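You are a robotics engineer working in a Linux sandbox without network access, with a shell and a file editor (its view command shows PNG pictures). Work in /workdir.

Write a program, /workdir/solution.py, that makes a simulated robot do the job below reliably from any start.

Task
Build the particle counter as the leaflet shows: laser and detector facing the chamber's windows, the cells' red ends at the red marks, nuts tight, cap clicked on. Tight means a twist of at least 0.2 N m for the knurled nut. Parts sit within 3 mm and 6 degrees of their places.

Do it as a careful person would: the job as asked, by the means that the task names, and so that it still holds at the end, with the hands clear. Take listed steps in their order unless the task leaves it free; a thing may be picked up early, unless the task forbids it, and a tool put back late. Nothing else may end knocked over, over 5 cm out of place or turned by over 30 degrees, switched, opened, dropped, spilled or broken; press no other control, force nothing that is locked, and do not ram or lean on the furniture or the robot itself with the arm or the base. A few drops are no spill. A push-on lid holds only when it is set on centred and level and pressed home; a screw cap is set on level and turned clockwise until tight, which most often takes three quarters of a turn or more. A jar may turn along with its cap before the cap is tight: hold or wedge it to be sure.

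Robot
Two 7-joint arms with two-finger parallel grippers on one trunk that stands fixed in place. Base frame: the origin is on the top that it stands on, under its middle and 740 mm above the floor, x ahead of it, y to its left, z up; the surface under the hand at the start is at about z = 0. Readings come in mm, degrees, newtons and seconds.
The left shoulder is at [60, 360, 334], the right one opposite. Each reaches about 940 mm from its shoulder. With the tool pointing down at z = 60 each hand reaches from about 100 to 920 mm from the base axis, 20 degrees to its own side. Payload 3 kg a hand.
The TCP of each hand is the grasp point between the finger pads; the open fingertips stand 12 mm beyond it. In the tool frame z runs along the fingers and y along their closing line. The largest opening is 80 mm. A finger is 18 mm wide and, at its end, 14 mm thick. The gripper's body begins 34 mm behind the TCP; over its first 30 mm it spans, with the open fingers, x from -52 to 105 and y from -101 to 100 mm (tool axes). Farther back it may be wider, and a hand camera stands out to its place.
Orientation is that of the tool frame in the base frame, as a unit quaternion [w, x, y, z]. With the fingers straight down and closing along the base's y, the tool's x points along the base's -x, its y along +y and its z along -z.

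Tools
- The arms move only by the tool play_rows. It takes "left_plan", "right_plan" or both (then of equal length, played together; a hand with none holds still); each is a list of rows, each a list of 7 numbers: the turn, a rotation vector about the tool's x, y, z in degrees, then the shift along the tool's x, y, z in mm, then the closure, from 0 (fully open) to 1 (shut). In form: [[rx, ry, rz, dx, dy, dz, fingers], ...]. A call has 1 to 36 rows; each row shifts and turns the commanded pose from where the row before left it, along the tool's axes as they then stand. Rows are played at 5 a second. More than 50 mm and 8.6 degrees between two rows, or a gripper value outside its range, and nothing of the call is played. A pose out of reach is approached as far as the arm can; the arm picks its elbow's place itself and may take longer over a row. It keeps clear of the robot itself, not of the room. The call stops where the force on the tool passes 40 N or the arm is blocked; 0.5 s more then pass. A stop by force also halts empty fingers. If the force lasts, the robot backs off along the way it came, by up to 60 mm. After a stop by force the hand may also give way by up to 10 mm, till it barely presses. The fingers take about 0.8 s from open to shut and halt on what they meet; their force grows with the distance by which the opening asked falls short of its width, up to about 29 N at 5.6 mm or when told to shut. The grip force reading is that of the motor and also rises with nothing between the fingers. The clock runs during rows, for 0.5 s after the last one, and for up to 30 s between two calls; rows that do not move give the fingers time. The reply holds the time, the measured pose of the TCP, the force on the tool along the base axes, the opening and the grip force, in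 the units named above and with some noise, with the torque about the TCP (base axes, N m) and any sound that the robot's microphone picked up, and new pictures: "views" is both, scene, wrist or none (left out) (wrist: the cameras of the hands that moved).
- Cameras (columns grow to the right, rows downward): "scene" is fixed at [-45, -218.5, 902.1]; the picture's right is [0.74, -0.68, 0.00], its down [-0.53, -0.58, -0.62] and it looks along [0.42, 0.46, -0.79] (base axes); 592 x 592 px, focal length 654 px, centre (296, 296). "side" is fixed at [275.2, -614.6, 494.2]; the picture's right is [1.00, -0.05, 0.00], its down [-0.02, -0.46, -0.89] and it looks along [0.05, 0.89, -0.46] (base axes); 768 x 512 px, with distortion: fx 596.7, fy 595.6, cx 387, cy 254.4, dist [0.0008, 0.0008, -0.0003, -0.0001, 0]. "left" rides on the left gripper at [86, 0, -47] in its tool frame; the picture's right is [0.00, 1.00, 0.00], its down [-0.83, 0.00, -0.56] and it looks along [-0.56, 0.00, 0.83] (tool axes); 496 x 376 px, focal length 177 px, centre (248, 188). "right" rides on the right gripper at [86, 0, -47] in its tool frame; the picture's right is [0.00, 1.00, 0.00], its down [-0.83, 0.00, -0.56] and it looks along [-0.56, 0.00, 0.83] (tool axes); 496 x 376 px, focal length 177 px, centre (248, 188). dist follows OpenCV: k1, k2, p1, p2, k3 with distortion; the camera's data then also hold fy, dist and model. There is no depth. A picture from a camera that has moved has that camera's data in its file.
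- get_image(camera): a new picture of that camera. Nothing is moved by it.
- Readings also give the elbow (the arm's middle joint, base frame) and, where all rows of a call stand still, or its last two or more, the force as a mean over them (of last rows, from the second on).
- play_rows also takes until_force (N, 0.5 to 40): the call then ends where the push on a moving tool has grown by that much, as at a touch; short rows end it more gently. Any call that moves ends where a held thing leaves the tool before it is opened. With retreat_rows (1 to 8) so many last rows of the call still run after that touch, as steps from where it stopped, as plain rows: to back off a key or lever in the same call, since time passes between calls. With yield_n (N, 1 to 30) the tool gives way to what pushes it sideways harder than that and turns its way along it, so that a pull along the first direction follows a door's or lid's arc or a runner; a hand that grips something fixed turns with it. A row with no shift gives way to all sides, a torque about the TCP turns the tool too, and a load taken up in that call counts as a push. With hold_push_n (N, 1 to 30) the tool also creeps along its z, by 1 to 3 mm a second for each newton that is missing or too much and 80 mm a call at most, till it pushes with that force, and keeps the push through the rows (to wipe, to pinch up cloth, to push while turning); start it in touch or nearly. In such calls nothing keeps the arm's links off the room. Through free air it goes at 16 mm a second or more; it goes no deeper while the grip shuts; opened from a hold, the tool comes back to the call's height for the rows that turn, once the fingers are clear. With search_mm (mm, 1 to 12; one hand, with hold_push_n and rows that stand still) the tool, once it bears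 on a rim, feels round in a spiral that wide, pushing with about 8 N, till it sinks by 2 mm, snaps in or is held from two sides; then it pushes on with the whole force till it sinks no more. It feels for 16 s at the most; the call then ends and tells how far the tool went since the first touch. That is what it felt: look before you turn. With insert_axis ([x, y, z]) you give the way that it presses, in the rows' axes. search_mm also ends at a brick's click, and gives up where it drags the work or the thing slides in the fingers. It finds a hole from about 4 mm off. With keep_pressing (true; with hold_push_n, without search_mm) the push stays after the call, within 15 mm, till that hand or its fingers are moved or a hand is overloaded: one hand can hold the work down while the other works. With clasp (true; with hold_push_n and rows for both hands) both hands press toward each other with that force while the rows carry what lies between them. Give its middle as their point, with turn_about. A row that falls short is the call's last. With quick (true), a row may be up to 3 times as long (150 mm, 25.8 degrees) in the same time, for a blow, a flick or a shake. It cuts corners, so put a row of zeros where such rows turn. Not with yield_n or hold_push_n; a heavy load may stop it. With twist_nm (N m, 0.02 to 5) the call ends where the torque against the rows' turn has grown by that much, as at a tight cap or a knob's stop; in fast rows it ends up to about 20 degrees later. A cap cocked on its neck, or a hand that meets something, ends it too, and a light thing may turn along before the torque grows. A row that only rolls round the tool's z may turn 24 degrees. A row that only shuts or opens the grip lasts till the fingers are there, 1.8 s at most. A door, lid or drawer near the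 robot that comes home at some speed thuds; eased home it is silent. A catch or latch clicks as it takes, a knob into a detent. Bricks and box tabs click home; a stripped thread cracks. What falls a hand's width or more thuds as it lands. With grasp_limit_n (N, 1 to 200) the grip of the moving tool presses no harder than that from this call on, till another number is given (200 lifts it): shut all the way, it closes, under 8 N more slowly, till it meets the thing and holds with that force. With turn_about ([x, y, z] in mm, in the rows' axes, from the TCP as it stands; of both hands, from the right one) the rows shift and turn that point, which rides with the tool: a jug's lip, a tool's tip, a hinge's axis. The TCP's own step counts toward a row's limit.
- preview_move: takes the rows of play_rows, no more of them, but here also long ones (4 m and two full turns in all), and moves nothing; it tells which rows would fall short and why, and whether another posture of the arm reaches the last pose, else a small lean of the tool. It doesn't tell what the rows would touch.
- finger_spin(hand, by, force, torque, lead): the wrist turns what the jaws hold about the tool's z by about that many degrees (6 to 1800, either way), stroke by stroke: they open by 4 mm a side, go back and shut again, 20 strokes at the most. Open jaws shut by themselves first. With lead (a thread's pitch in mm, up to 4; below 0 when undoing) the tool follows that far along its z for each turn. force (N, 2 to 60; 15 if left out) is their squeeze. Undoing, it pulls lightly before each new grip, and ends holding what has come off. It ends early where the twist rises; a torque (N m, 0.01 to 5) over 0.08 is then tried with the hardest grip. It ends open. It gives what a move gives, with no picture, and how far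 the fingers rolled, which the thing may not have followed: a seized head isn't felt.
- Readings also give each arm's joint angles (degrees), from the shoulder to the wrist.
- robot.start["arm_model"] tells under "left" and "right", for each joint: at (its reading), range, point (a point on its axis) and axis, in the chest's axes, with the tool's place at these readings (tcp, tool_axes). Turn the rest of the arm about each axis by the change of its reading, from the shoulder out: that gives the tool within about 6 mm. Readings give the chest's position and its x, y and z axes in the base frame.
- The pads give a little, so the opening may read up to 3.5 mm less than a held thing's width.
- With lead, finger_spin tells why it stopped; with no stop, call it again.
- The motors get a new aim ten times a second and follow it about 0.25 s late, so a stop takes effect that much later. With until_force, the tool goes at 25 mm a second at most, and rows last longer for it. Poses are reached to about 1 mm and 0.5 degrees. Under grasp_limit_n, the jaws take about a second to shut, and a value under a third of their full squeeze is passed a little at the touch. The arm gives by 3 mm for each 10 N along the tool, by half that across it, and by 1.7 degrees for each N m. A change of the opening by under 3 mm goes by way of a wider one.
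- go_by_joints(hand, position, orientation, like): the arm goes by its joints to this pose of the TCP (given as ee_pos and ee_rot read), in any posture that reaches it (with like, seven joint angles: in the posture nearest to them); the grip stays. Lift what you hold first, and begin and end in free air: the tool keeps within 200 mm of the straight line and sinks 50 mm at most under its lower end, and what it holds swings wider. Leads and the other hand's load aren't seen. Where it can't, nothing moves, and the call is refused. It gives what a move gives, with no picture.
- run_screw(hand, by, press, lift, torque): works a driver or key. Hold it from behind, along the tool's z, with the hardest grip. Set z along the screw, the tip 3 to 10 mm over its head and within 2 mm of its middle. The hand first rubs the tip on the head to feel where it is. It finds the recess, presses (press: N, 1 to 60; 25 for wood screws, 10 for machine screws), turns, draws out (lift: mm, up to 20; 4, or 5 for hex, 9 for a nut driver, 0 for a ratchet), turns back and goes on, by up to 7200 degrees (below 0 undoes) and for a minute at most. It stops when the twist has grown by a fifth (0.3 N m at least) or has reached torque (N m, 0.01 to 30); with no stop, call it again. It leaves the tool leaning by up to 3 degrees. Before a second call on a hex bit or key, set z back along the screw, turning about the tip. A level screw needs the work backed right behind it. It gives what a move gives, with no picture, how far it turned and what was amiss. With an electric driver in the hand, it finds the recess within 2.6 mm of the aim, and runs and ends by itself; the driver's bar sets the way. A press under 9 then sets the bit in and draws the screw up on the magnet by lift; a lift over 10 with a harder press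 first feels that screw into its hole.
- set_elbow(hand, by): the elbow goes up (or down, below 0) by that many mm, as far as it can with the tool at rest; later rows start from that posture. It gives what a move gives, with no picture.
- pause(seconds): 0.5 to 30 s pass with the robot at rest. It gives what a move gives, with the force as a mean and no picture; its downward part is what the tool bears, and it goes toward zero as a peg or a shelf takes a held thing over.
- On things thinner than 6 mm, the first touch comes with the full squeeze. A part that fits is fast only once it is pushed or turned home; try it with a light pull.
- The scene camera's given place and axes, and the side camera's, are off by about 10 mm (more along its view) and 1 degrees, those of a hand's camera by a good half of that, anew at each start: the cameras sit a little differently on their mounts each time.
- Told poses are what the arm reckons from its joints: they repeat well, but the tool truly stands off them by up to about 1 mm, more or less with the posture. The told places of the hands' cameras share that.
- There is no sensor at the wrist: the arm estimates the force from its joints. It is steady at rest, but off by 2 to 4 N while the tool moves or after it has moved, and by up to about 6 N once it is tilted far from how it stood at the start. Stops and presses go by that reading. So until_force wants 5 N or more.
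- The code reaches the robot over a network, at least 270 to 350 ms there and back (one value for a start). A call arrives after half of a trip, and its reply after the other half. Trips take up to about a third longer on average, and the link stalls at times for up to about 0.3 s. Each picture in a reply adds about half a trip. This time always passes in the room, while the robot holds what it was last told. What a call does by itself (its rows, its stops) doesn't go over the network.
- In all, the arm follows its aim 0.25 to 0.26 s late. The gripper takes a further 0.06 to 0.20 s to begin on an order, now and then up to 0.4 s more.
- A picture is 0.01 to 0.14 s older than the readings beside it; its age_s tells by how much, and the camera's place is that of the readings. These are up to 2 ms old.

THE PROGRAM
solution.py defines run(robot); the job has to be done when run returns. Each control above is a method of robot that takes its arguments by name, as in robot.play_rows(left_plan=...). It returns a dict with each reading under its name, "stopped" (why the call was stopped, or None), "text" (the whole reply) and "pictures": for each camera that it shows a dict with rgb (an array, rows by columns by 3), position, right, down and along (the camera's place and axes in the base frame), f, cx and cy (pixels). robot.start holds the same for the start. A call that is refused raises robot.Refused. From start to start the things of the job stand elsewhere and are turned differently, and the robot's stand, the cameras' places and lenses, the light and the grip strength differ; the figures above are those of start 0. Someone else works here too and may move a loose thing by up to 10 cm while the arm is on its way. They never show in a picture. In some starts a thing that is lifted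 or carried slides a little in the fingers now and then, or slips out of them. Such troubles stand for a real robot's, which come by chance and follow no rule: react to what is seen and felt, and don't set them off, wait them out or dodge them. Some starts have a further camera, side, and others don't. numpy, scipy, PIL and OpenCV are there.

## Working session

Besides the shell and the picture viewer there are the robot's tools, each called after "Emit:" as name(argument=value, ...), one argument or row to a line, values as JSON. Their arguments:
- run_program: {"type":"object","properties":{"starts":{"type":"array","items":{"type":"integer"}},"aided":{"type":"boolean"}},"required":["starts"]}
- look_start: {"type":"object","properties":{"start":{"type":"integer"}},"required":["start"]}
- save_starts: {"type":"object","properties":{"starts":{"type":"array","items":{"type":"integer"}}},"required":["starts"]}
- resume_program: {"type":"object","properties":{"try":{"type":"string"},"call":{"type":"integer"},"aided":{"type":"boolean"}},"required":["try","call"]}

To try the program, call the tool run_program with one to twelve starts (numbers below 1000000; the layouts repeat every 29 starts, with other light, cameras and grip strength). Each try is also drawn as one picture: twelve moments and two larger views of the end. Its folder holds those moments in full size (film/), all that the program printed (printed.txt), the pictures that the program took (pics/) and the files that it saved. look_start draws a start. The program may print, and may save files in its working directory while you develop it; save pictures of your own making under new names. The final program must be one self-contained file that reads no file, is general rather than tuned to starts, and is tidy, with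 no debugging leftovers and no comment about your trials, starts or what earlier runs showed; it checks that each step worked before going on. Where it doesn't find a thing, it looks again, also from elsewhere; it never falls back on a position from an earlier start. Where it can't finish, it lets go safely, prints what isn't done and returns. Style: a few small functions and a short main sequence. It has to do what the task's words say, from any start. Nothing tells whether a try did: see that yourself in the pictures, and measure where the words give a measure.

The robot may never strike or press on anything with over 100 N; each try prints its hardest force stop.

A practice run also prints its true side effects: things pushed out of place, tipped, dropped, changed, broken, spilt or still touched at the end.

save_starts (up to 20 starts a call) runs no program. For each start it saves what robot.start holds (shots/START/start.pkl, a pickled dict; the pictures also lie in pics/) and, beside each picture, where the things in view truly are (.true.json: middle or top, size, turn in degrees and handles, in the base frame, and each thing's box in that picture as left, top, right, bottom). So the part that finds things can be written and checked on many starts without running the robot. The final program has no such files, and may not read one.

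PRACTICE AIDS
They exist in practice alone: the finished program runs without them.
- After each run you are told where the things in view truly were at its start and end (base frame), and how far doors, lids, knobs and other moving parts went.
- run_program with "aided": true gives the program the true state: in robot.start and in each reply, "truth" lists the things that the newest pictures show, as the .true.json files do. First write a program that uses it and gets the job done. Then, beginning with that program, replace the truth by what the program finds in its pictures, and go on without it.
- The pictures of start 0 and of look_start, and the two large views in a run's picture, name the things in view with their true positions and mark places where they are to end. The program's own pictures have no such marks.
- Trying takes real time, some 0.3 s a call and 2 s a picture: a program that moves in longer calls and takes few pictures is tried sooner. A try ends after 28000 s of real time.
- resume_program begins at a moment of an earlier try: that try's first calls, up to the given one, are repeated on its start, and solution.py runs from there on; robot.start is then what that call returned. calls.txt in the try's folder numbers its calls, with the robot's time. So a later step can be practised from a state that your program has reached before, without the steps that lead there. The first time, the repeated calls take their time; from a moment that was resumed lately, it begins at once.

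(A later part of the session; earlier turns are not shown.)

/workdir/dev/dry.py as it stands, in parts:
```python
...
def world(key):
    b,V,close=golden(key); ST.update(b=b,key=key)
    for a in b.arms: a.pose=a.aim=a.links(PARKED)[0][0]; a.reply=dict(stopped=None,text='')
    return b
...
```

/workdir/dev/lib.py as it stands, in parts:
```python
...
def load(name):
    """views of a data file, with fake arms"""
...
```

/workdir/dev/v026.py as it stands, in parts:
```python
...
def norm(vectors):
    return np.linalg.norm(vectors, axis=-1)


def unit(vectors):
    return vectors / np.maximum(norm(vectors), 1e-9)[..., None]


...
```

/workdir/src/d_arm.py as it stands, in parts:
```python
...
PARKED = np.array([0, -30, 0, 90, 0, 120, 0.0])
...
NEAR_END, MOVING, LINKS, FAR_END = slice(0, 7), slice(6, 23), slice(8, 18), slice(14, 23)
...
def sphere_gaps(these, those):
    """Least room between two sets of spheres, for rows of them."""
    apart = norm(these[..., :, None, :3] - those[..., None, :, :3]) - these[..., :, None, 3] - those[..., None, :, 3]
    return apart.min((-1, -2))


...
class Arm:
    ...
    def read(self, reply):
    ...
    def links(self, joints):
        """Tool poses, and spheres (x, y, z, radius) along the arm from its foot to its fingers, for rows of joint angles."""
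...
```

Emit:
run_program(
  starts=[71,76,79,66],
)

```text
start 71: the program ran to its end; ended at 478 s after 169 calls; force stops 0; side effects: none; picture: runs/029_start71/film.png
truly, at the start (base frame, mm): focusing lens middle [333.0, 319.0, 31.0], turned -87.0 degrees; aperture plate middle [336.0, 265.0, 31.0], turned -87.0 degrees; shaping lens middle [338.0, 211.0, 31.0], turned -87.0 degrees; beam stop middle [332.0, 346.0, 31.0], turned -87.0 degrees; collecting lens middle [337.0, 238.0, 31.0], turned -87.0 degrees; detector plate middle [334.0, 292.0, 31.0], turned -87.0 degrees; laser module middle [120.0, -32.0, 18.0], turned -61.0 degrees; scattering chamber middle [449.0, 452.0, 23.0], turned 86.0 degrees; sheath sleeve middle [136.0, 36.0, 12.0], turned 156.0 degrees; sample jet middle [490.0, -22.0, 8.0], turned 91.0 degrees; exhaust capsule middle [246.0, -22.0, 28.0], turned -38.0 degrees; air pump middle [531.0, -168.0, 22.0], turned 105.0 degrees; battery cell middle [329.0, -213.0, 9.0], turned 49.0 degrees; battery cell middle [226.0, -285.0, 16.0], turned 109.0 degrees; spacer sleeve middle [258.0, 178.0, 7.0], turned -94.0 degrees; spacer sleeve middle [143.0, 125.0, 7.0], turned 56.0 degrees
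truly, at the end (base frame, mm): focusing lens middle [333.0, 319.0, 31.0], turned -87.0 degrees; aperture plate middle [336.0, 265.0, 31.0], turned -87.0 degrees; shaping lens middle [338.0, 211.0, 31.0], turned -87.0 degrees; beam stop middle [332.0, 346.0, 31.0], turned -87.0 degrees; collecting lens middle [337.0, 238.0, 31.0], turned -87.0 degrees; detector plate middle [334.0, 292.0, 31.0], turned -87.0 degrees; laser module middle [120.0, -32.0, 18.0], turned -61.0 degrees; scattering chamber middle [449.0, 452.0, 23.0], turned 86.0 degrees; sheath sleeve middle [136.0, 36.0, 12.0], turned 156.0 degrees; sample jet middle [430.0, -225.0, 8.0], turned 60.0 degrees; exhaust capsule middle [246.0, -22.0, 28.0], turned -38.0 degrees; air pump middle [531.0, -168.0, 22.0], turned 105.0 degrees; battery cell middle [329.0, -213.0, 9.0], turned 49.0 degrees; battery cell middle [226.0, -285.0, 16.0], turned 109.0 degrees; spacer sleeve middle [258.0, 178.0, 7.0], turned -94.0 degrees; spacer sleeve middle [143.0, 125.0, 7.0], turned 56.0 degrees
Not done: chamber, laser, white lens, red lens, blue lens, green lens, purple lens, yellow lens, sleeve, jet, cap, cell 1, cell 2, spacer 1, spacer 2, capsule, pump, board, nut 1, nut 2 (the jet does not get to its place).
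real 583 s, cpu 197 s

start 76: the program ran to its end; ended at 1204 s after 566 calls; force stops 0; side effects: none; picture: runs/029_start76/film.png
truly, at the start (base frame, mm): focusing lens middle [269.0, 375.0, 31.0], turned -116.0 degrees; aperture plate middle [245.0, 327.0, 31.0], turned -116.0 degrees; shaping lens middle [222.0, 278.0, 31.0], turned -116.0 degrees; beam stop middle [280.0, 400.0, 31.0], turned -116.0 degrees; collecting lens middle [233.0, 302.0, 31.0], turned -116.0 degrees; detector plate middle [257.0, 351.0, 31.0], turned -116.0 degrees; laser module middle [314.0, 473.0, 18.0], turned 76.0 degrees; scattering chamber middle [196.0, 473.0, 23.0], turned 157.0 degrees; sheath sleeve middle [500.0, 349.0, 12.0], turned -36.0 degrees; sample jet middle [412.0, 413.0, 20.0], turned 42.0 degrees; exhaust capsule middle [148.0, 83.0, 28.0], turned 41.0 degrees; air pump middle [310.0, -312.0, 22.0], turned -89.0 degrees; battery cell middle [158.0, -205.0, 9.0], turned -70.0 degrees; battery cell middle [294.0, -137.0, 9.0], turned -159.0 degrees; spacer sleeve middle [442.0, 323.0, 7.0], turned -42.0 degrees; spacer sleeve middle [214.0, 45.0, 7.0], turned -58.0 degrees
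truly, at the end (base frame, mm): focusing lens middle [420.0, 128.0, 29.0], turned -90.0 degrees; aperture plate middle [420.0, 106.0, 29.0], turned 90.0 degrees; shaping lens middle [420.0, 84.0, 29.0], turned -90.0 degrees; beam stop middle [420.0, -6.0, 29.0], turned -90.0 degrees; collecting lens middle [420.0, -32.0, 29.0], turned 90.0 degrees; detector plate middle [420.0, -62.0, 29.0], turned -90.0 degrees; laser module middle [420.0, 164.0, 26.0], turned -90.0 degrees; scattering chamber middle [420.0, 39.0, 31.0], turned -90.0 degrees; sheath sleeve middle [420.0, 39.0, 54.0], turned -50.0 degrees; sample jet middle [420.0, 38.0, 71.0], turned -16.0 degrees; exhaust capsule middle [148.0, 83.0, 28.0], turned 41.0 degrees; air pump middle [310.0, -312.0, 22.0], turned -89.0 degrees; battery cell middle [370.0, -196.0, 9.0], turned -90.0 degrees; battery cell middle [345.0, 156.0, 17.0], turned -90.0 degrees; spacer sleeve middle [442.0, 323.0, 7.0], turned -42.0 degrees; spacer sleeve middle [214.0, 45.0, 7.0], turned -58.0 degrees
Not done: cell 2, spacer 1, spacer 2, capsule, pump, board, nut 1, nut 2 (the cell 2 does not get to its place).
real 1135 s, cpu 149 s

start 79: the program ran to its end; ended at 1419 s after 592 calls; force stops 0; side effects: none; picture: runs/029_start79/film.png
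truly, at the start (base frame, mm): focusing lens middle [421.0, 668.0, 31.0], turned -86.0 degrees; aperture plate middle [425.0, 614.0, 31.0], turned -86.0 degrees; shaping lens middle [429.0, 561.0, 31.0], turned -86.0 degrees; beam stop middle [419.0, 695.0, 31.0], turned -86.0 degrees; collecting lens middle [427.0, 587.0, 31.0], turned -86.0 degrees; detector plate middle [423.0, 641.0, 31.0], turned -86.0 degrees; laser module middle [574.0, 627.0, 18.0], turned 10.0 degrees; scattering chamber middle [282.0, 728.0, 23.0], turned -126.0 degrees; sheath sleeve middle [137.0, 592.0, 12.0], turned -105.0 degrees; sample jet middle [473.0, 298.0, 20.0], turned 119.0 degrees; exhaust capsule middle [381.0, 263.0, 36.0], turned 41.0 degrees; air pump middle [480.0, 411.0, 22.0], turned 41.0 degrees; battery cell middle [65.0, 148.0, 9.0], turned 7.0 degrees; battery cell middle [332.0, 41.0, 16.0], turned 111.0 degrees; spacer sleeve middle [497.0, 134.0, 7.0], turned 96.0 degrees; spacer sleeve middle [483.0, 192.0, 7.0], turned 176.0 degrees
truly, at the end (base frame, mm): focusing lens middle [420.0, 428.0, 29.0], turned -90.0 degrees; aperture plate middle [420.0, 406.0, 29.0], turned -90.0 degrees; shaping lens middle [420.0, 384.0, 29.0], turned -90.0 degrees; beam stop middle [420.0, 294.0, 29.0], turned -90.0 degrees; collecting lens middle [420.0, 268.0, 29.0], turned -90.0 degrees; detector plate middle [420.0, 238.0, 29.0], turned -90.0 degrees; laser module middle [420.0, 464.0, 26.0], turned -90.0 degrees; scattering chamber middle [420.0, 339.0, 31.0], turned 90.0 degrees; sheath sleeve middle [420.0, 339.0, 54.0], turned -165.0 degrees; sample jet middle [420.0, 339.0, 71.0], turned 119.0 degrees; exhaust capsule middle [327.0, 348.0, 36.0], turned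 26.0 degrees; air pump middle [327.0, 390.0, 30.0], turned -90.0 degrees; battery cell middle [345.0, 456.0, 17.0], turned -90.0 degrees; battery cell middle [308.0, 457.0, 17.0], turned -90.0 degrees; spacer sleeve middle [327.0, 222.0, 15.0], turned 112.0 degrees; spacer sleeve middle [326.0, 298.0, 15.0], turned -170.0 degrees
Not done: nut 1, nut 2 (the nut 1 does not get to its place).
real 1638 s, cpu 571 s

start 66: the program ran to its end; ended at 1649 s after 689 calls; force stops 0; side effects: none; picture: runs/029_start66/film.png
truly, at the start (base frame, mm): focusing lens middle [345.0, 428.0, 31.0], turned -79.0 degrees; aperture plate middle [356.0, 375.0, 31.0], turned -79.0 degrees; shaping lens middle [366.0, 322.0, 31.0], turned -79.0 degrees; beam stop middle [340.0, 454.0, 31.0], turned -79.0 degrees; collecting lens middle [361.0, 348.0, 31.0], turned -79.0 degrees; detector plate middle [350.0, 401.0, 31.0], turned -79.0 degrees; laser module middle [551.0, 289.0, 18.0], turned -16.0 degrees; scattering chamber middle [197.0, 283.0, 23.0], turned 51.0 degrees; sheath sleeve middle [490.0, 244.0, 12.0], turned -54.0 degrees; sample jet middle [431.0, 233.0, 20.0], turned -43.0 degrees; exhaust capsule middle [241.0, 399.0, 12.0], turned 105.0 degrees; air pump middle [65.0, -60.0, 22.0], turned 3.0 degrees; battery cell middle [116.0, -225.0, 9.0], turned -145.0 degrees; battery cell middle [282.0, -318.0, 9.0], turned -136.0 degrees; spacer sleeve middle [128.0, 232.0, 7.0], turned 155.0 degrees; spacer sleeve middle [379.0, 263.0, 7.0], turned -66.0 degrees
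truly, at the end (base frame, mm): focusing lens middle [420.0, 128.0, 29.0], turned -90.0 degrees; aperture plate middle [420.0, 106.0, 29.0], turned -90.0 degrees; shaping lens middle [420.0, 84.0, 29.0], turned -90.0 degrees; beam stop middle [420.0, -6.0, 29.0], turned -90.0 degrees; collecting lens middle [420.0, -32.0, 29.0], turned -90.0 degrees; detector plate middle [420.0, -62.0, 29.0], turned -90.0 degrees; laser module middle [420.0, 164.0, 26.0], turned -90.0 degrees; scattering chamber middle [420.0, 39.0, 31.0], turned -90.0 degrees; sheath sleeve middle [420.0, 39.0, 54.0], turned 70.0 degrees; sample jet middle [420.0, 39.0, 71.0], turned -86.0 degrees; exhaust capsule middle [327.0, 48.0, 36.0], turned -147.0 degrees; air pump middle [327.0, 90.0, 30.0], turned -91.0 degrees; battery cell middle [309.0, 157.0, 17.0], turned -90.0 degrees; battery cell middle [345.0, 157.0, 17.0], turned -90.0 degrees; spacer sleeve middle [327.0, -2.0, 15.0], turned 112.0 degrees; spacer sleeve middle [327.0, -78.0, 15.0], turned -22.0 degrees
real 1583 s, cpu 177 s
```

```bash
cd /workdir; dev/L 029_start71 0 9999 surveyed | head -40; echo; dev/L 029_start76 0 9999 | grep -A60 'cap DONE' | head -75
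```

```text
126 found 25
172 jet located [73.8 73.8] [490.7 -21.6 7.8] [0 1.0 0]
172 jet no plan
172 jet plan left 0.01 0.85 0.49
201 jet seen 0.71 [0.1 0 39.2 0 179.8 0]
201 jet plan left 0.01 0.59 0.58
208 jet seen 0.70 [0.2 0 0 0 -0.5 0]
212 jet left down None [0 0 -0.2 0 -0.2 -0.2] slant -0.97
213 jet shut -0.80 [0.1 0 -0.3 0 -0.2 -0.2] [-0.6 1.4 -1.0]
218 jet in hand 0.40 0.41 0.41 [0.6 0.1 -0.6 0 -0.1 0]
223 jet lowered F [0.8 -1.1 -0.1] [-2.4 -0.7 0.3] 
227 jet seen 0.77 [0 0 0 0.4 0 0]
227 jet no plan
227 jet plan left 0.01 0.19 0.19
244 jet seen 0.71 [0 0.3 0 0.1 0 0]
248 jet left down None [-0.1 -0.1 0.7 -0.1 -0.1 0] slant -1.00
249 jet shut -0.80 [0 -0.1 0.7 -0.1 -0.1 0] [-1.1 -0.5 0.1]
253 jet in hand 0.35 0.37 0.37 [0.2 0.1 -0.4 0 -0.4 0]
258 jet lowered F [0.4 -1.0 0.1] [0.2 1.0 0.1] 
263 jet seen 0.76 [0 -0.5 -0.5 -0.3 0 0]
263 jet no plan
263 jet plan left 0.01 0.18 0.18
280 jet seen 0.74 [0 0.3 -0.1 0.1 0 0]
284 jet left down None [0.8 0.3 0 -0.1 -0.1 0] slant -1.00
285 jet shut -0.80 [0.8 0.2 0 -0.1 -0.1 0] [0.4 0 -0.4]
289 jet in hand 0.32 0.37 0.37 [-0.2 0.1 -0.3 0 -0.7 0]
294 jet lowered F [-0.6 0.5 -0.3] [-0.9 0.7 -0.2] 
298 jet seen 0.74 [0 0.1 0.7 0.1 0 0]
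298 jet no plan
298 jet plan left 0.01 0.18 0.18
314 jet seen 0.72 [0 0.3 -0.4 0.4 0 0]
318 jet left down None [0.4 0.3 0.1 -0.1 -0.3 0] slant -1.00
319 jet shut -0.80 [0.3 0.5 0.5 -0.1 -0.3 -0.4] [-0.4 0.4 -0.9]
323 jet in hand 0.35 0.38 0.38 [0.7 0.1 -0.3 0 -0.7 0]
328 jet lowered F [0.2 0.2 0.6] [-0.3 -0.2 1.4] 
332 jet seen 0.75 [0 0.8 0.7 0.4 0 0]
332 jet no plan
332 jet plan left 0.01 0.18 0.18
349 jet seen 0.75 [0 -0.2 -0.5 -0.2 0 0]
352 jet left down None [0.8 0.4 0.4 -0.2 0.3 -0.1] slant -1.00

960 cap DONE install
960 cell 1 plan right 0.42 0.73 1.07
970 cell 1 seen 0.63 [-0.5 0.8 0 0 0 0.2]
974 cell 1 right down None [0.3 -0.3 -0.3 -0.2 -0.1 0] slant -0.97
975 cell 1 shut -0.60 [0.3 -0.3 -0.3 -0.2 -0.1 0] [-0.1 -1.1 1.7]
982 cell 1 in hand 0.54 0.62 0.62 [0.4 0 -0.3 0 1.2 0]
987 cell 1 lowered F [0 0.2 -0.5] [-0.5 0.5 3.6] 
991 cell 1 seen 0.62 [-0.6 0.3 0 0 0 0.3]
991 cell 1 DONE install
991 cell 2 plan right 0.42 6.49 3.29
1003 cell 2 seen 0.67 [0.6 0.4 0 0 0 -0.4]
1006 cell 2 right down None [1.0 0.6 -0.4 0 0 -0.2] slant -0.97
1008 cell 2 shut -0.60 [0.9 0.7 -0.6 0 0 0.2] [0.8 -0.4 0.8]
1034 cell 2 in hand 0.49 0.58 0.58 [0.3 0 -0.1 0 1.3 0]
1039 cell 2 lowered F [-0.2 0.3 0.1] [1.1 -0.8 1.0] 
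1044 cell 2 seen 0.65 [-0.2 0 0 0 0 0]
1044 cell 2 plan right 0.85 0.72 4.28
1048 cell 2 seen 0.58 [-0.2 -0.2 0 0 0 0]
1051 cell 2 right down None [-0.2 -0.2 0.4 -0.1 0.2 0.3] slant -1.00
1053 cell 2 shut -1.00 [-0.2 -0.2 0.3 -0.1 0.2 -0.3] [2.4 1.2 1.1]
1057 cell 2 in hand 0.39 0.52 0.52 [0.5 0.1 -0.7 0 1.1 0]
1062 cell 2 lowered F [0.3 -0.2 -0.2] [0.4 -0.1 2.9] 
1066 cell 2 seen 0.58 [-0.1 -0.1 0 0 0 0.2]
1066 cell 2 plan right 0.85 0.71 4.31
1070 cell 2 seen 0.55 [-0.2 0.2 0 0 0 0.1]
1073 cell 2 right down None [0.1 -0.2 0.4 -0.1 0.2 0.1] slant -1.00
1074 cell 2 shut -1.00 [0.1 -0.2 0.4 -0.1 0.1 0.1] [-0.4 -0.2 1.4]
1079 cell 2 in hand 0.40 0.51 0.51 [0.6 0 -0.6 0 1.1 0]
1084 cell 2 lowered F [0.2 -0.1 0] [-1.2 -0.6 1.5] 
1088 cell 2 seen 0.58 [0 0.3 0 0 0 -0.3]
1088 cell 2 plan right 0.85 0.69 4.32
1092 cell 2 seen 0.55 [0 -0.1 0 0 0 0.1]
1096 cell 2 right down None [-0.3 -0.3 0.2 -0.1 0.1 -0.1] slant -1.00
1097 cell 2 shut -1.00 [-0.2 -0.2 0.1 -0.1 0.1 -0.1] [-0.2 0.3 0.5]
1101 cell 2 in hand 0.41 0.51 0.51 [0.4 0 -0.4 0 1.0 0]
1106 cell 2 lowered F [0.1 0.2 0] [0.7 -1.3 1.5] 
1110 cell 2 seen 0.59 [-0.3 0.5 0 0 0 -0.2]
1110 cell 2 plan right 0.85 0.69 4.32
1114 cell 2 seen 0.58 [0.1 -0.1 0 0 0 0]
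1118 cell 2 right down None [0.1 0 0.6 0.4 0 0] slant -1.00
1119 cell 2 shut -1.00 [0.2 0.1 0.6 0.4 0 0] [0.3 -0.6 1.4]
1123 cell 2 in hand 0.40 0.49 0.49 [1.0 0 -0.8 0 1.2 0]
1128 cell 2 lowered F [0.1 0.4 -0.1] [-0.6 -1.0 1.3] 
1132 cell 2 seen 0.57 [-0.6 0.2 0 0 0 0.3]
1132 cell 2 plan right 0.85 0.72 4.33
1136 cell 2 seen 0.55 [-0.2 0.1 0 0 0 0]
1140 cell 2 right down None [0.5 -0.6 0.2 -0.2 -0.1 0] slant -1.00
1141 cell 2 shut -1.00 [0.7 -0.4 0.2 -0.2 -0.1 0] [0.3 -1.1 0.3]
1146 cell 2 in hand 0.22 0.47 0.47 [0.9 0 0.8 0 1.1 0]
1151 cell 2 lowered F [0.4 0.1 1.3] [1.0 0.5 0.3] 
1155 cell 2 seen 0.67 [-0.2 -0.4 0 0 0 0.2]
1155 cell 2 plan right 0.85 0.72 4.33
1159 cell 2 seen 0.68 [0 0 0 0 0 -0.2]
1162 cell 2 right down None [0.4 0.1 0.1 0 0.2 -0.2] slant -1.00
1163 cell 2 shut -1.00 [0.4 0.2 0.1 0 0.2 0.3] [0.9 0.4 1.0]
1167 cell 2 in hand 0.31 0.45 0.45 [0.4 0 -0.6 0 1.2 0]
1172 cell 2 lowered F [0 -0.1 0] [1.1 -0.8 2.3] 
1176 cell 2 seen 0.67 [-0.5 0 0 0 0 -0.2]
1176 cell 2 plan right 0.85 0.73 4.33
1180 cell 2 seen 0.66 [-0.2 0 0 0 0 0]
1184 cell 2 right down None [-0.2 -0.2 0.7 0 0.2 -0.3] slant -1.00
```

```bash
cd /workdir && dev/L 029_start79 0 9999 | grep -A40 'board DONE' | head -40; for r in 66 76 79; do echo $r; grep -a 'TROUBLE\|SLID\|no plan\|STOPPED\|not in' runs/029_start$r/log.txt | uniq | cut -c1-70 | head -14; grep -c refused runs/029_start$r/swings.txt; done
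```

```text
814 board DONE install
814 nut 1 plan right 0.25 3.04 0.54
821 nut 1 plan right 0.02 3.06 1.07
826 nut 1 plan right 0.20 6.42 1.06
832 nut 1 plan right 0.30 4.94 3.62
843 nut 1 plan right 0.43 5.29 3.82
851 nut 1 seen 0.62 [0.4 -0.1 0 0 0 0.4]
853 nut 1 right down None [21.8 0.1 -22.7 0 0.1 0.2] slant -0.71
853 nut 1 TROUBLE Lost nut 1
896 nut 1 located [63.9 64.2] [133.5 264.7 7.1] [0 0 1.0]
896 nut 1 plan right 0.43 10.31 3.52
906 nut 1 plan left 0.31 11.02 3.73
922 nut 1 plan left 2.18 9.13 3.62
932 nut 1 plan left 0.17 10.86 5.96
940 nut 1 plan left 0.31 13.66 4.34
950 nut 1 seen 0.68 [0.5 -0.8 0 0 0 0.4]
952 nut 1 left down None [23.5 0.4 -23.4 0 0 0.1] slant -0.71
952 nut 1 TROUBLE Lost nut 1
991 nut 1 located [62.9 63.4] [133.6 264.8 7.1] [0 0 1.0]
991 nut 1 plan left 0.96 14.56 3.19
1011 nut 1 plan left 0.20 14.39 6.17
1024 nut 1 no plan
1024 nut 1 TROUBLE Trouble the nut 1 cannot be gripped
1086 nut 1 located [63.2 63.4] [133.5 264.7 7.1] [0 0 1.0]
1086 nut 1 no plan
1086 nut 1 TROUBLE Trouble the nut 1 cannot be gripped
1151 nut 1 located [62.2 63.2] [133.4 264.8 7.1] [0 0 1.0]
1151 nut 1 no plan
1151 nut 1 TROUBLE Trouble the nut 1 cannot be gripped
1217 nut 1 located [62.5 63.5] [133.3 264.9 7.1] [0 0 1.0]
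1217 nut 1 no plan
1217 nut 1 TROUBLE Trouble the nut 1 cannot be gripped
1283 nut 1 located [61.9 62.7] [133.4 264.8 7.1] [0 0 1.0]
1283 nut 1 no plan
1283 nut 1 TROUBLE Trouble the nut 1 cannot be gripped
1349 nut 1 located [64.8 64.6] [133.4 264.6 7.1] [0 0 1.0]
1349 nut 1 no plan
1349 nut 1 TROUBLE Trouble the nut 1 cannot be gripped
1415 nut 1 located [63.7 63.9] [133.5 264.6 7.1] [0 0 1.0]
66
288 red lens SLID
320 blue lens SLID
441 sleeve not in the hand -26.00
441 sleeve TROUBLE Lost sleeve
460 sleeve no plan
546 sleeve TROUBLE Lost sleeve
579 jet not in the hand -5.60
579 jet TROUBLE Lost jet
664 cell 1 TROUBLE Lost cell 1
835 capsule no plan
923 capsule SLID
934 pump no plan
13
76
282 white lens TROUBLE Lost white lens
319 red lens TROUBLE Lost red lens
329 red lens no plan
352 red lens SLID
380 red lens SLID
412 blue lens SLID
473 STOPPED right [35.0 52.0 44.0 84.0 -39.0 60.0 -67.0] [40.0 7.0 2.0
473 purple lens not in the hand -8.00
473 purple lens TROUBLE Lost purple lens
650 purple lens no plan
697 purple lens no plan
723 purple lens SLID
738 purple lens TROUBLE Lost purple lens
881 cap TROUBLE Lost cap
44
79
289 laser TROUBLE Lost laser
853 nut 1 TROUBLE Lost nut 1
952 nut 1 TROUBLE Lost nut 1
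1024 nut 1 no plan
1024 nut 1 TROUBLE Trouble the nut 1 cannot be gripped
1086 nut 1 no plan
1086 nut 1 TROUBLE Trouble the nut 1 cannot be gripped
1151 nut 1 no plan
1151 nut 1 TROUBLE Trouble the nut 1 cannot be gripped
1217 nut 1 no plan
1217 nut 1 TROUBLE Trouble the nut 1 cannot be gripped
1283 nut 1 no plan
1283 nut 1 TROUBLE Trouble the nut 1 cannot be gripped
1349 nut 1 no plan
62
```

```bash
cd /workdir && dev/L 029_start76 255 760 'lowered\| down None' | cut -c1-125 | head -90
```

```text
262 white lens seen 0.31 [0.5 0.2 0 0 0 -0.4]
267 white lens shut -1.00 [-0.4 0.3 0.4 -0.1 -0.2 0.1] [0 1.6 2.9]
273 white lens in hand 0.28 0.29 0.29 [0.3 0 -0.2 0 0.1 0]
282 white lens seen 0.33 [-5.5 0.1 0 0 0 0.8]
282 white lens TROUBLE Lost white lens
299 white lens located [39.4 28.3] [420.3 84.0 29.0] [0 0 1.0]
299 white lens DONE install
299 red lens plan left 2.15 13.84 3.11
318 red lens seen 0.44 [-0.2 0.6 0 0 0 0]
319 red lens TROUBLE Lost red lens
329 red lens located [37.9 52.8] [245.2 326.3 31.0] [0 0 1.0]
329 red lens no plan
329 red lens plan right 0.15 2.69 0.69
341 red lens seen 0.42 [0.6 -0.1 0 0 0 1.1]
346 red lens shut -0.80 [-0.3 0.2 0.1 -0.1 0.1 -0.3] [1.8 0 1.8]
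352 red lens in hand 0.24 0.32 0.45 [-4.2 -0.1 5.6 0 -8.5 0]
352 red lens SLID
354 red lens in hand 0.46 0.46 0.46 [-0.4 0 0.4 0 1.0 0]
363 red lens seen 0.49 [-0.8 -0.5 0 0 0 -0.8]
363 red lens plan right 0.58 0.44 1.56
368 red lens seen 0.27 [-0.1 -0.1 0 0 0 1.0]
373 red lens shut -0.80 [-0.5 -0.1 0.4 -0.1 0 -0.1] [0 0.8 2.0]
380 red lens in hand 0.32 0.51 0.51 [-2.9 0 2.2 0 1.6 0]
380 red lens SLID
382 red lens in hand 0.50 0.51 0.51 [-0.4 0 0.3 0 0.4 0]
392 red lens seen 0.41 [-0.3 0 0 0 0 -0.9]
392 red lens DONE install
392 blue lens plan right 0.58 2.10 1.41
400 blue lens seen 0.45 [0.3 -0.6 0 0 0 0.3]
405 blue lens shut -0.80 [-0.8 -0.1 0.3 0.1 -0.1 0.1] [0.7 -0.3 1.0]
412 blue lens in hand 0.39 0.63 0.63 [-2.9 0 2.2 0 0.2 0]
412 blue lens SLID
414 blue lens in hand 0.62 0.62 0.62 [-0.2 0 0.1 0 0 0]
423 blue lens seen 0.41 [-0.4 -0.4 0 0 0 -1.3]
423 blue lens DONE install
423 green lens plan right 0.25 1.33 0.48
432 green lens seen 0.31 [-0.6 0.4 0 0 0 -1.6]
437 green lens shut -1.00 [0.5 0.3 -0.2 0 0 -0.2] [-0.7 -0.1 2.2]
444 green lens in hand 0.24 0.23 0.23 [0.8 0 -0.2 0 2.7 0]
453 green lens seen 0.28 [0.7 0.1 0 0 0 0.3]
453 green lens DONE install
453 purple lens plan right 0.17 1.89 0.39
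461 purple lens seen 0.38 [0.8 0.5 0 0 0 1.3]
466 purple lens shut -1.00 [-0.1 0.3 0.2 0 -0.2 0] [0.4 -0.4 1.4]
473 STOPPED right [35.0 52.0 44.0 84.0 -39.0 60.0 -67.0] [40.0 7.0 2.0 140.0 -1.0 33.0 43.0] [36.0 10.0 9.0 136.0 -3.0 33.0 3
473 purple lens not in the hand -8.00
473 purple lens TROUBLE Lost purple lens
488 purple lens located [-5.3 -20.5] [431.5 16.3 21.0] [0 0 1.0]
531 purple lens located [-19.6] [404.5 28.8 21.0] [0 0 1.0]
552 purple lens located [-5.8] [427.3 91.6 4.1] [0 1.0 0]
650 purple lens located [70.2] [350.5 234.0 6.4] [-0.2 1.0 0]
650 purple lens no plan
650 purple lens plan right 3.49 0.83 0.46
678 purple lens seen 0.58 [0.2 0 -0.2 0.1 -0.6 0]
683 purple lens shut -1.20 [0.4 0.2 -0.2 0.2 0.2 -0.1] [-1.6 -1.0 0.2]
688 purple lens in hand 0.37 0.61 0.61 [-1.3 0.1 1.3 0 1.0 0]
697 purple lens seen 0.67 [0.4 0 0.2 0 0.4 0]
697 purple lens no plan
697 purple lens plan left 3.88 1.60 7.89
708 purple lens seen 0.67 [-0.7 0 0 0 -0.3 0]
713 purple lens shut -1.20 [-0.4 0.5 0.7 0.1 -0.1 -0.3] [2.4 -1.9 -0.7]
723 purple lens in hand 0.42 0.47 0.79 [0 0 2.9 0 7.6 0]
723 purple lens SLID
729 purple lens in hand 0.72 0.74 0.74 [-0.1 0 0 0 0 0]
738 purple lens seen -0.06 [0 0 0 0 0 90.0]
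738 purple lens TROUBLE Lost purple lens
753 purple lens located [54.8 47.2] [375.2 346.6 21.0] [0 0 1.0]
753 purple lens plan right 0.17 0.44 0.60
```

```bash
cd /workdir && dev/L 029_start66 265 330 'lowered\| down None' | cut -c1-125; dev/L 029_start66 425 700 'lowered\| down None' | cut -c1-125 | head -50; ls runs/029_start79; grep -n -i 'short\|clear' runs/029_start79/calls.txt | head -5 | cut -c1-300
```

```text
268 white lens seen 0.30 [-0.2 0.1 0 0 0 0.5]
268 white lens DONE install
268 red lens plan right 0.31 0.60 2.51
276 red lens seen 0.41 [-0.3 -0.3 0 0 0 0]
281 red lens shut -0.70 [-0.4 -0.4 -0.4 0.2 0 0] [1.3 -1.2 1.5]
288 red lens in hand 0.30 0.45 0.45 [-2.6 0 2.0 0 2.2 0]
288 red lens SLID
290 red lens in hand 0.48 0.48 0.48 [0.2 0 -0.2 0 -0.8 0]
      > head pan, tilt: [7.2, 63.7]
299 red lens seen 0.37 [0.1 -0.2 0 0 0 -0.9]
299 red lens DONE install
299 blue lens plan right 1.77 1.31 2.51
308 blue lens seen 0.49 [0 -0.2 0 0 0 0.1]
312 blue lens shut -0.70 [-0.2 -0.1 -0.5 0 0.1 0.1] [1.5 0.6 1.2]
320 blue lens in hand 0.44 0.56 0.56 [-2.0 0.1 1.7 0 4.0 0]
320 blue lens SLID
322 blue lens in hand 0.54 0.56 0.56 [-0.2 0.1 0.1 0 -1.1 0]
      > head pan, tilt: [7.2, 63.7]
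426 yellow lens seen 0.56 [0.2 -0.2 0 0 0 -0.1]
426 yellow lens DONE install
426 sleeve plan left 0.54 0.07 0.09
434 sleeve seen 0.64 [0.2 -0.2 0 0 0 -0.1]
439 sleeve shut -0.80 [0.3 0 0.6 0.1 0.2 0.1] [0.2 1.4 1.4]
441 sleeve not in the hand -26.00
441 sleeve TROUBLE Lost sleeve
460 sleeve located [51.8 -10.9] [494.1 227.1 13.0] [0 1.0 0]
460 sleeve no plan
460 sleeve plan left 0.01 2.70 0.40
490 sleeve seen 0.57 [0.3 0 -0.3 0 -0.2 0]
494 sleeve shut -1.20 [0 0.5 -0.4 0.1 -0.2 0] [2.3 0.2 0.4]
502 sleeve in hand 0.56 0.62 0.62 [-0.9 0 0.7 0 1.0 0]
      > head pan, tilt: [7.2, 63.7]
511 sleeve seen 0.65 [0 -2.8 0.6 -0.6 0 0]
511 sleeve plan left 1.10 8.01 9.51
519 sleeve seen 0.50 [0 0.1 0.6 -0.3 0 0]
524 sleeve shut -1.20 [0.1 0 0.5 0.1 -0.1 -0.3] [-0.2 1.7 0.5]
537 sleeve in hand 0.38 0.45 0.45 [-0.1 0 0.5 0 -0.5 0]
      > head pan, tilt: [7.2, 63.7]
546 sleeve seen 0.07 [-0.4 -0.1 0 0 0 0.1]
546 sleeve TROUBLE Lost sleeve
565 sleeve located [-5.6 39.9] [419.9 39.5 53.9] [0 0 1.0]
565 sleeve DONE install
565 jet plan left 0.57 0.10 0.08
572 jet seen 0.51 [-0.7 0.2 0 0 0 0.1]
577 jet shut -0.80 [-0.2 -0.1 0.2 -0.2 0.1 -0.2] [1.6 0.7 0.3]
579 jet not in the hand -5.60
579 jet TROUBLE Lost jet
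597 jet located [56.7 -4.5] [430.8 233.3 20.0] [0 0 1.0]
597 jet plan left 0.57 0.10 0.09
602 jet seen 0.49 [0.2 -0.4 0 0 0 -0.3]
607 jet shut -0.80 [0.5 0.5 0 0.2 -0.1 0.2] [0 0.8 1.6]
614 jet in hand 0.36 0.38 0.38 [0.9 0 -1.0 0 -0.4 0]
      > head pan, tilt: [7.2, 63.7]
623 jet seen 0.50 [-0.2 0.6 0 0 0 0.1]
623 jet DONE install
623 cap plan right 0.36 0.41 1.30
633 cap seen 0.34 [-0.3 0.2 0 0 0 -0.1]
638 cap shut -0.50 [0.5 -0.3 0.3 -0.1 -0.1 -0.2] [2.0 -0.4 0.5]
644 cap in hand 0.05 0.06 0.06 [0.7 0 -0.3 0 -1.3 0]
      > head pan, tilt: [7.2, 63.7]
      > heard: snap
653 cap seen 0.54 [0.4 0.3 0 0 0 -0.1]
653 cap DONE install
653 cell 1 plan left 0.42 0.51 1.52
664 cell 1 seen -0.18 [2.6 -0.1 0 0 0 -1.1]
664 cell 1 TROUBLE Lost cell 1
690 cell 1 located [63.4 -2.9] [332.5 -297.5 8.9] [0 0 1.0]
690 cell 1 plan left 0.42 0.40 1.52
bluelens.pkl
board.pkl
calls.txt
cap.pkl
capsule.pkl
cell1.pkl
cell2.pkl
chamber.pkl
film
film.png
found.pkl
greenlens.pkl
jet.pkl
laser.pkl
log.pkl
log.txt
pics
printed.txt
pump.pkl
purplelens.pkl
redlens.pkl
sleeve.pkl
solution.py
spacer1.pkl
spacer2.pkl
survey.pkl
swings.txt
views.pkl
whitelens.pkl
yellowlens.pkl
```

```bash
cd /workdir; cat > dev/t38.py <<'E'
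__name__='x'; exec(open('/workdir/dev/dry.py').read())
b=world('21_21'); A={a.side:a for a in b.arms}
for run in sys.argv[1:]:
    last=None; print(run)
    for l in open(f'/workdir/runs/{run}/swings.txt'):
        w=l.split(); a=A[w[0]]; J=np.array(w[1:22],float).reshape(3,7); other=b.arms[a is b.arms[0]].links(PARKED)[1][0]
        line=np.linspace(J[0],J[1],30); T,sp=a.links(line); own=sphere_gaps(sp[:,FAR_END],sp[:,NEAR_END]); oth=sphere_gaps(sp[:,MOVING],other)
        P=T[:,:3,3]; d=norm(np.cross(P-P[0],unit(P[-1]-P[0]))).max(); sink=min(P[0,2],P[-1,2])-P[:,2].min()
        if w[22]!='ok' and d<150 and sink<40 and (last is None or np.abs(last-J[1]).max()>3): print(' ',w[0][0],w[22][:7],J[1].round().astype(int),P[-1].round().astype(int),'own %.0f end %.0f other %.0f end %.0f'%(own.min(),own[-1],oth.min(),oth[-1]),'len %.0f'%np.abs(J[1]-J[0]).max()); last=J[1]
E
python dev/t38.py 029_start79 029_start76 029_start66 | head -70
```

```text
029_start79
  l refused [ -8 -39  41 160 -61  21  57] [447 165 325] own 21 end 59 other 223 end 330 len 64
  l refused [  19   17  -51  152 -141  -22 -157] [309 457  80] own 74 end 74 other 452 end 500 len 93
  l refused [ -21   16   -6  148 -146  -27 -149] [327 394  89] own 74 end 74 other 509 end 524 len 79
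  r refused [ 62  35  19 119  -2  17 -41] [137 258  71] own 320 end 320 other 11 end 11 len 28
  r refused [ 60  36  21 124  -3   0 -27] [134 261  71] own 303 end 303 other 14 end 14 len 24
  r refused [ 56  29  25 126  -4   5 -25] [134 261 122] own 297 end 297 other 11 end 11 len 15
  r refused [ 60  36  21 124  -3   0 -27] [134 261  71] own 303 end 303 other 14 end 14 len 14
  r refused [ 48  40  34 119   5  15 -67] [131 265  74] own 313 end 320 other 9 end 9 len 29
  r refused [ 40  48  37 107  28  42  61] [140 263  71] own 334 end 354 other 14 end 16 len 117
  r refused [ 60  30  20 122  -8  21 -31] [145 240  95] own 239 end 311 other 21 end 21 len 96
  r refused [  17   65   60  118 -140   27  -95] [133 258  71] own 280 end 280 other 16 end 16 len 12
  l refused [-36 -44 101 169  56  78 -33] [139 261  71] own 18 end 18 other 216 end 240 len 52
  l refused [ 16  17  50 165 148 -22  37] [137 258  71] own 10 end 10 other 230 end 291 len 103
  l refused [ 34  23  36 160 149 -31  27] [134 262  72] own 13 end 13 other 268 end 268 len 25
  r refused [ 60  30  20 122  -8  21 -31] [147 240  95] own 235 end 311 other 22 end 22 len 96
  l refused [  2 -58 107 171  56  75 -57] [134 259  71] own 16 end 16 other 252 end 270 len 10
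  l refused [  7  26  49 160 151 -31  41] [132 267  74] own 9 end 9 other 301 end 301 len 13
029_start76
  l refused [-15 -18  17 126  63  39 -37] [629 278 523] own 115 end 295 other 447 end 449 len 122
  l refused [-28 -10  34 140  94  13 -98] [602 354 320] own 115 end 226 other 452 end 452 len 61
  l refused [ 19 -18  29 156  35  34 109] [340  50 227] own 115 end 153 other 268 end 268 len 268
  l refused [-11 -10  40 155  80  10 -25] [477 211 203] own 115 end 139 other 428 end 428 len 134
  l refused [-26  -6  45 155 103  -2 -92] [471 330 177] own 115 end 133 other 449 end 449 len 67
  l refused [-46 -54  49 170  50  40 -81] [404 420 269] own 52 end 52 other 299 end 299 len 78
  l refused [ -44  -28   50  162   88   13 -120] [468 419 246] own 89 end 89 other 367 end 367 len 39
  r stopped [ 40   6   2 140  -1  33  43] [420 -32 157] own 249 end 249 other 75 end 276 len 110
  l refused [ 70  12 -34 163 -79  60  -9] [364 335  95] own 48 end 48 other 373 end 373 len 152
  r refused [  14  -23   53  163   94   19 -137] [281 -32 199] own 26 end 82 other 203 end 227 len 45
  r refused [  30   -3   44  161  116   -4 -152] [239 -80 125] own 26 end 102 other 203 end 206 len 23
  r refused [ 62  21   5 108  -8  65 -19] [309 161 200] own 62 end 354 other 81 end 81 len 178
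  r refused [  49   18   15  129   68   17 -108] [332 157 155] own 62 end 282 other 149 end 149 len 89
  r refused [  42   16   20  140  107   -7 -152] [352  -5 106] own 62 end 225 other 215 end 215 len 44
  r refused [ 62  21   5 108  -8  65 -19] [309 161 200] own 62 end 354 other 81 end 81 len 178
  r refused [  49   18   15  129   68   17 -108] [332 157 155] own 62 end 282 other 149 end 149 len 89
  r refused [  42   16   20  140  107   -7 -152] [352  -5 106] own 62 end 225 other 215 end 215 len 44
  r refused [ 61  17  13 114  -9  64 -11] [229 161 201] own 62 end 335 other 46 end 48 len 186
  r refused [  48   16   19  132   68   16 -104] [292 157 156] own 62 end 272 other 122 end 122 len 93
  r refused [  42   15   23  142  107   -8 -150] [335  -5 106] own 62 end 219 other 202 end 202 len 46
  r refused [  42   -8   13  120   72   44 -152] [345 185 481] own 62 end 312 other 134 end 134 len 76
  r refused [  39    3   19  136  109    6 -174] [399  68 237] own 62 end 253 other 234 end 240 len 38
  r refused [  42   -8   13  120   72   44 -152] [345 185 481] own 62 end 312 other 134 end 134 len 76
  r refused [  39    3   19  136  109    6 -174] [399  68 237] own 62 end 253 other 234 end 240 len 38
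  r refused [  35   -8   13  120   72   44 -197] [409 147 481] own 62 end 312 other 155 end 155 len 76
  r refused [  35    3   19  136  109    6 -197] [424  47 237] own 62 end 253 other 245 end 263 len 38
  r refused [  35   -8   13  120   72   44 -197] [409 147 481] own 62 end 312 other 155 end 155 len 76
  r refused [  35    3   19  136  109    6 -197] [424  47 237] own 62 end 253 other 245 end 263 len 38
  r refused [ 18  -8  13 120  72  44 -98] [545  19 481] own 62 end 312 other 251 end 297 len 98
  r refused [  26    3   19  136  109    6 -147] [482 -14 237] own 62 end 253 other 251 end 325 len 49
  r refused [ 18  -8  13 120  72  44 -98] [545  19 481] own 62 end 312 other 251 end 297 len 98
  r refused [  26    3   19  136  109    6 -147] [482 -14 237] own 62 end 253 other 251 end 325 len 49
  r refused [ 63  33   3 109 -10  52 -17] [309 161  80] own 210 end 349 other 79 end 79 len 157
  r refused [ 45  14  10 127  44  18 -96] [425 135 214] own 210 end 291 other 205 end 205 len 79
  r refused [  36    4   13  136   70    2 -135] [493  19 261] own 210 end 259 other 287 end 287 len 39
  r refused [ -22  -46   41  140   43   39 -119] [ 496 -144  499] own 210 end 217 other 305 end 305 len 55
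  r refused [   3  -26   29  142   70   12 -147] [ 528 -118  450] own 210 end 219 other 320 end 320 len 28
029_start66
  l refused [ -10   39   72  124  -68   94 -203] [419  37 176] own 89 end 229 other 208 end 208 len 125
  r refused [  91  -28  -54  163 -100   33  -78] [353 -88 207] own 16 end 34 other 260 end 288 len 57
  r refused [  89   -6  -47  163 -123    4  -49] [243 -87 122] own 16 end 52 other 269 end 269 len 29
  r refused [  91  -28  -54  163 -100   33  -78] [353 -88 207] own 16 end 34 other 260 end 288 len 57
  r refused [  89   -6  -47  163 -123    4  -49] [243 -87 122] own 16 end 52 other 269 end 269 len 29
  r refused [ 74  -7 -20 126 -73  48 -61] [479  58 413] own 16 end 266 other 207 end 218 len 73
  r refused [ 68  31  15 124   7  14 -47] [126 235  70] own 299 end 304 other 13 end 23 len 6
```

```bash
cd /workdir && cat > dev/t39.py <<'E'
__name__='x'; exec(open('/workdir/dev/dry.py').read())
b=world('21_21'); A={a.side:a for a in b.arms}; R=[]
for f in glob.glob('/workdir/runs/02[89]*/swings.txt')+glob.glob('/workdir/runs/0[3-9]*/swings.txt'):
    for l in open(f):
        w=l.split(); a=A[w[0]]; J=np.array(w[1:22],float).reshape(3,7); other=b.arms[a is b.arms[0]].links(PARKED)[1][0]
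        line=np.linspace(J[0],J[1],30); T,sp=a.links(line); own=sphere_gaps(sp[:,FAR_END],sp[:,NEAR_END]); oth=sphere_gaps(sp[:,MOVING],other)
        P=T[:,:3,3]; u=unit(P[-1]-P[0]); t=((P-P[0])@u).clip(0,norm(P[-1]-P[0])); d=norm(P-P[0]-t[:,None]*u).max(); sink=min(P[0,2],P[-1,2])-P[:,2].min()
        low=(sp[:,MOVING,2]-sp[:,MOVING,3]).min(1); dev=np.abs(J[2]-J[1]).max()
        R.append(dict(ok=w[22]!='refused',own=own.min(),ownend=own[-1],own0=own[0],oth=oth.min(),othend=oth[-1],d=d,sink=sink,low=low.min(),J=J,side=w[0],f=f.split('/')[-2],dev=dev,len=np.abs(J[1]-J[0]).max(),tz=T[:,2,2],P=P))
pickle.dump(R,open('/tmp/sw.pkl','wb'))
print(len(R),sum(not r['ok'] for r in R))
for k,edges in dict(own=[-50,0,10,14,18,22,26,30,40],oth=[-50,0,10,14,18,22,26,30,40],d=[0,100,130,150,170,190,210,999],sink=[-1,10,20,30,40,50,60,999]).items():
    S=[r for r in R if (k=='own' or r['own']>30) and (k=='oth' or r['oth']>30) and (k=='d' or r['d']<130) and (k=='sink' or r['sink']<30)]
    print(k,[(e,sum(not r['ok'] for r in S if e<=r[k]<e2),sum(1 for r in S if e<=r[k]<e2)) for e,e2 in zip(edges,edges[1:]+[9999])])
seen=set()
for r in R:
    if not r['ok'] and r['own']>30 and r['oth']>30 and r['d']<130 and r['sink']<30 and (k:=tuple(r['J'][0].round())) not in seen:
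        seen.add(k); print(r['side'][0],r['J'][0].round().astype(int),r['J'][1].round().astype(int),'d %.0f sink %.0f low %.0f'%(r['d'],r['sink'],r['low']),r['P'][0].round(),'tz %.1f %.1f'%(r['tz'][0],r['tz'][-1]))
E
python dev/t39.py
```

```text
991 119
own [(-50, 0, 0), (0, 4, 7), (10, 9, 10), (14, 8, 9), (18, 4, 24), (22, 2, 10), (26, 0, 8), (30, 0, 16), (40, 37, 675)]
oth [(-50, 0, 0), (0, 4, 4), (10, 13, 18), (14, 7, 9), (18, 5, 11), (22, 5, 29), (26, 0, 14), (30, 0, 45), (40, 37, 646)]
d [(0, 30, 666), (100, 7, 25), (130, 2, 30), (150, 1, 11), (170, 1, 8), (190, 1, 6), (210, 7, 35), (999, 0, 0)]
sink [(-1, 36, 675), (10, 0, 14), (20, 1, 2), (30, 0, 0), (40, 0, 1), (50, 0, 0), (60, 0, 5), (999, 0, 0)]
l [-26 -28  -3 158 -49  32 -64] [  19   17  -51  152 -141  -22 -157] d 99 sink 0 low 48 [422. 592. 312.] tz -0.8 -1.0
l [-32  -2  -9 154 -74  15 -70] [ -21   16   -6  148 -146  -27 -149] d 65 sink 0 low 57 [416. 622. 166.] tz -0.9 -1.0
l [ -30    7   -4  151 -109   -6 -110] [ -21   16   -6  148 -146  -27 -149] d 19 sink 0 low 57 [433. 490. 118.] tz -0.9 -1.0
l [ 29 -30 -19 161 -79  37 -78] [ -10   39   72  124  -68   94 -203] d 68 sink 21 low 104 [474. 315. 292.] tz -0.7 -0.7
l [ -41   -1   50  155  126  -14 -159] [-15 -18  17 126  63  39 -37] d 84 sink 0 low 117 [404. 420. 150.] tz -0.9 -0.6
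l [   0  -12   -4  152   11   63 -161] [ 70  12 -34 163 -79  60  -9] d 41 sink 0 low 56 [387. 356. 193.] tz -0.9 -0.4
r [  35   14   26  151  145  -31 -197] [ 62  21   5 108  -8  65 -19] d 88 sink 9 low 60 [ 245. -199.  101.] tz -1.0 -1.0
r [  27   -6   16  145   97  -15 -174] [ 63  33   3 109 -10  52 -17] d 118 sink 0 low 48 [ 496. -144.  278.] tz -0.7 -1.0
```

```bash
cd /workdir && cat > dev/t40.py <<'E'
__name__='x'; exec(open('/workdir/dev/dry.py').read())
b=world('21_21'); A={a.side:a for a in b.arms}; print(A['left'].limits.T,A['right'].limits.T)
R=[r for r in pickle.load(open('/tmp/sw.pkl','rb')) if r['own']>26 and r['oth']>26]
seen=set(); O=[]
for r in R:
    a=A[r['side']]; line=np.linspace(r['J'][0],r['J'][1],40); T,sp=a.links(line)
    g=norm(sp[:,18:,None,:3]-sp[:,None,10:16,:3])-sp[:,18:,None,3]-sp[:,None,10:16,3]
    k=np.unravel_index(g.argmin(),g.shape); lim=np.minimum(r['J'][1]-a.limits[:,0],a.limits[:,1]-r['J'][1])
    O.append((g.min(),r['ok'],k[1]+18,k[2]+10,line[k[0]][4:],lim.min(),r['d']))
for lo,hi in zip([-99,0,5,10,15,20,25,30,40,60],[0,5,10,15,20,25,30,40,60,999]):
    S=[o for o in O if lo<=o[0]<hi]; print(lo,'refused',sum(not o[1] for o in S),'of',len(S),collections.Counter((int(o[2]),int(o[3]),o[1]) for o in S).most_common(4))
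print([(int(o[0]),int(o[5]),int(o[6])) for o in O if not o[1] and o[0]>22])
E
python dev/t40.py
```

```text
[[-164.  -99. -164.    6. -164.  -33. -209.]
 [ 164.   99.  164.  174.  164.  179.  119.]] [[-164.  -99. -164.    6. -164.  -33. -209.]
 [ 164.   99.  164.  174.  164.  179.  119.]]
-99 refused 0 of 0 []
0 refused 0 of 0 []
5 refused 0 of 0 []
10 refused 0 of 0 []
15 refused 46 of 273 [((18, 15, True), 110), ((20, 15, True), 76), ((18, 15, False), 46), ((19, 15, True), 41)]
20 refused 3 of 554 [((18, 15, True), 493), ((19, 15, True), 31), ((20, 15, True), 27), ((18, 15, False), 2)]
25 refused 0 of 7 [((18, 15, True), 7)]
30 refused 0 of 0 []
40 refused 0 of 0 []
60 refused 0 of 0 []
[]
```

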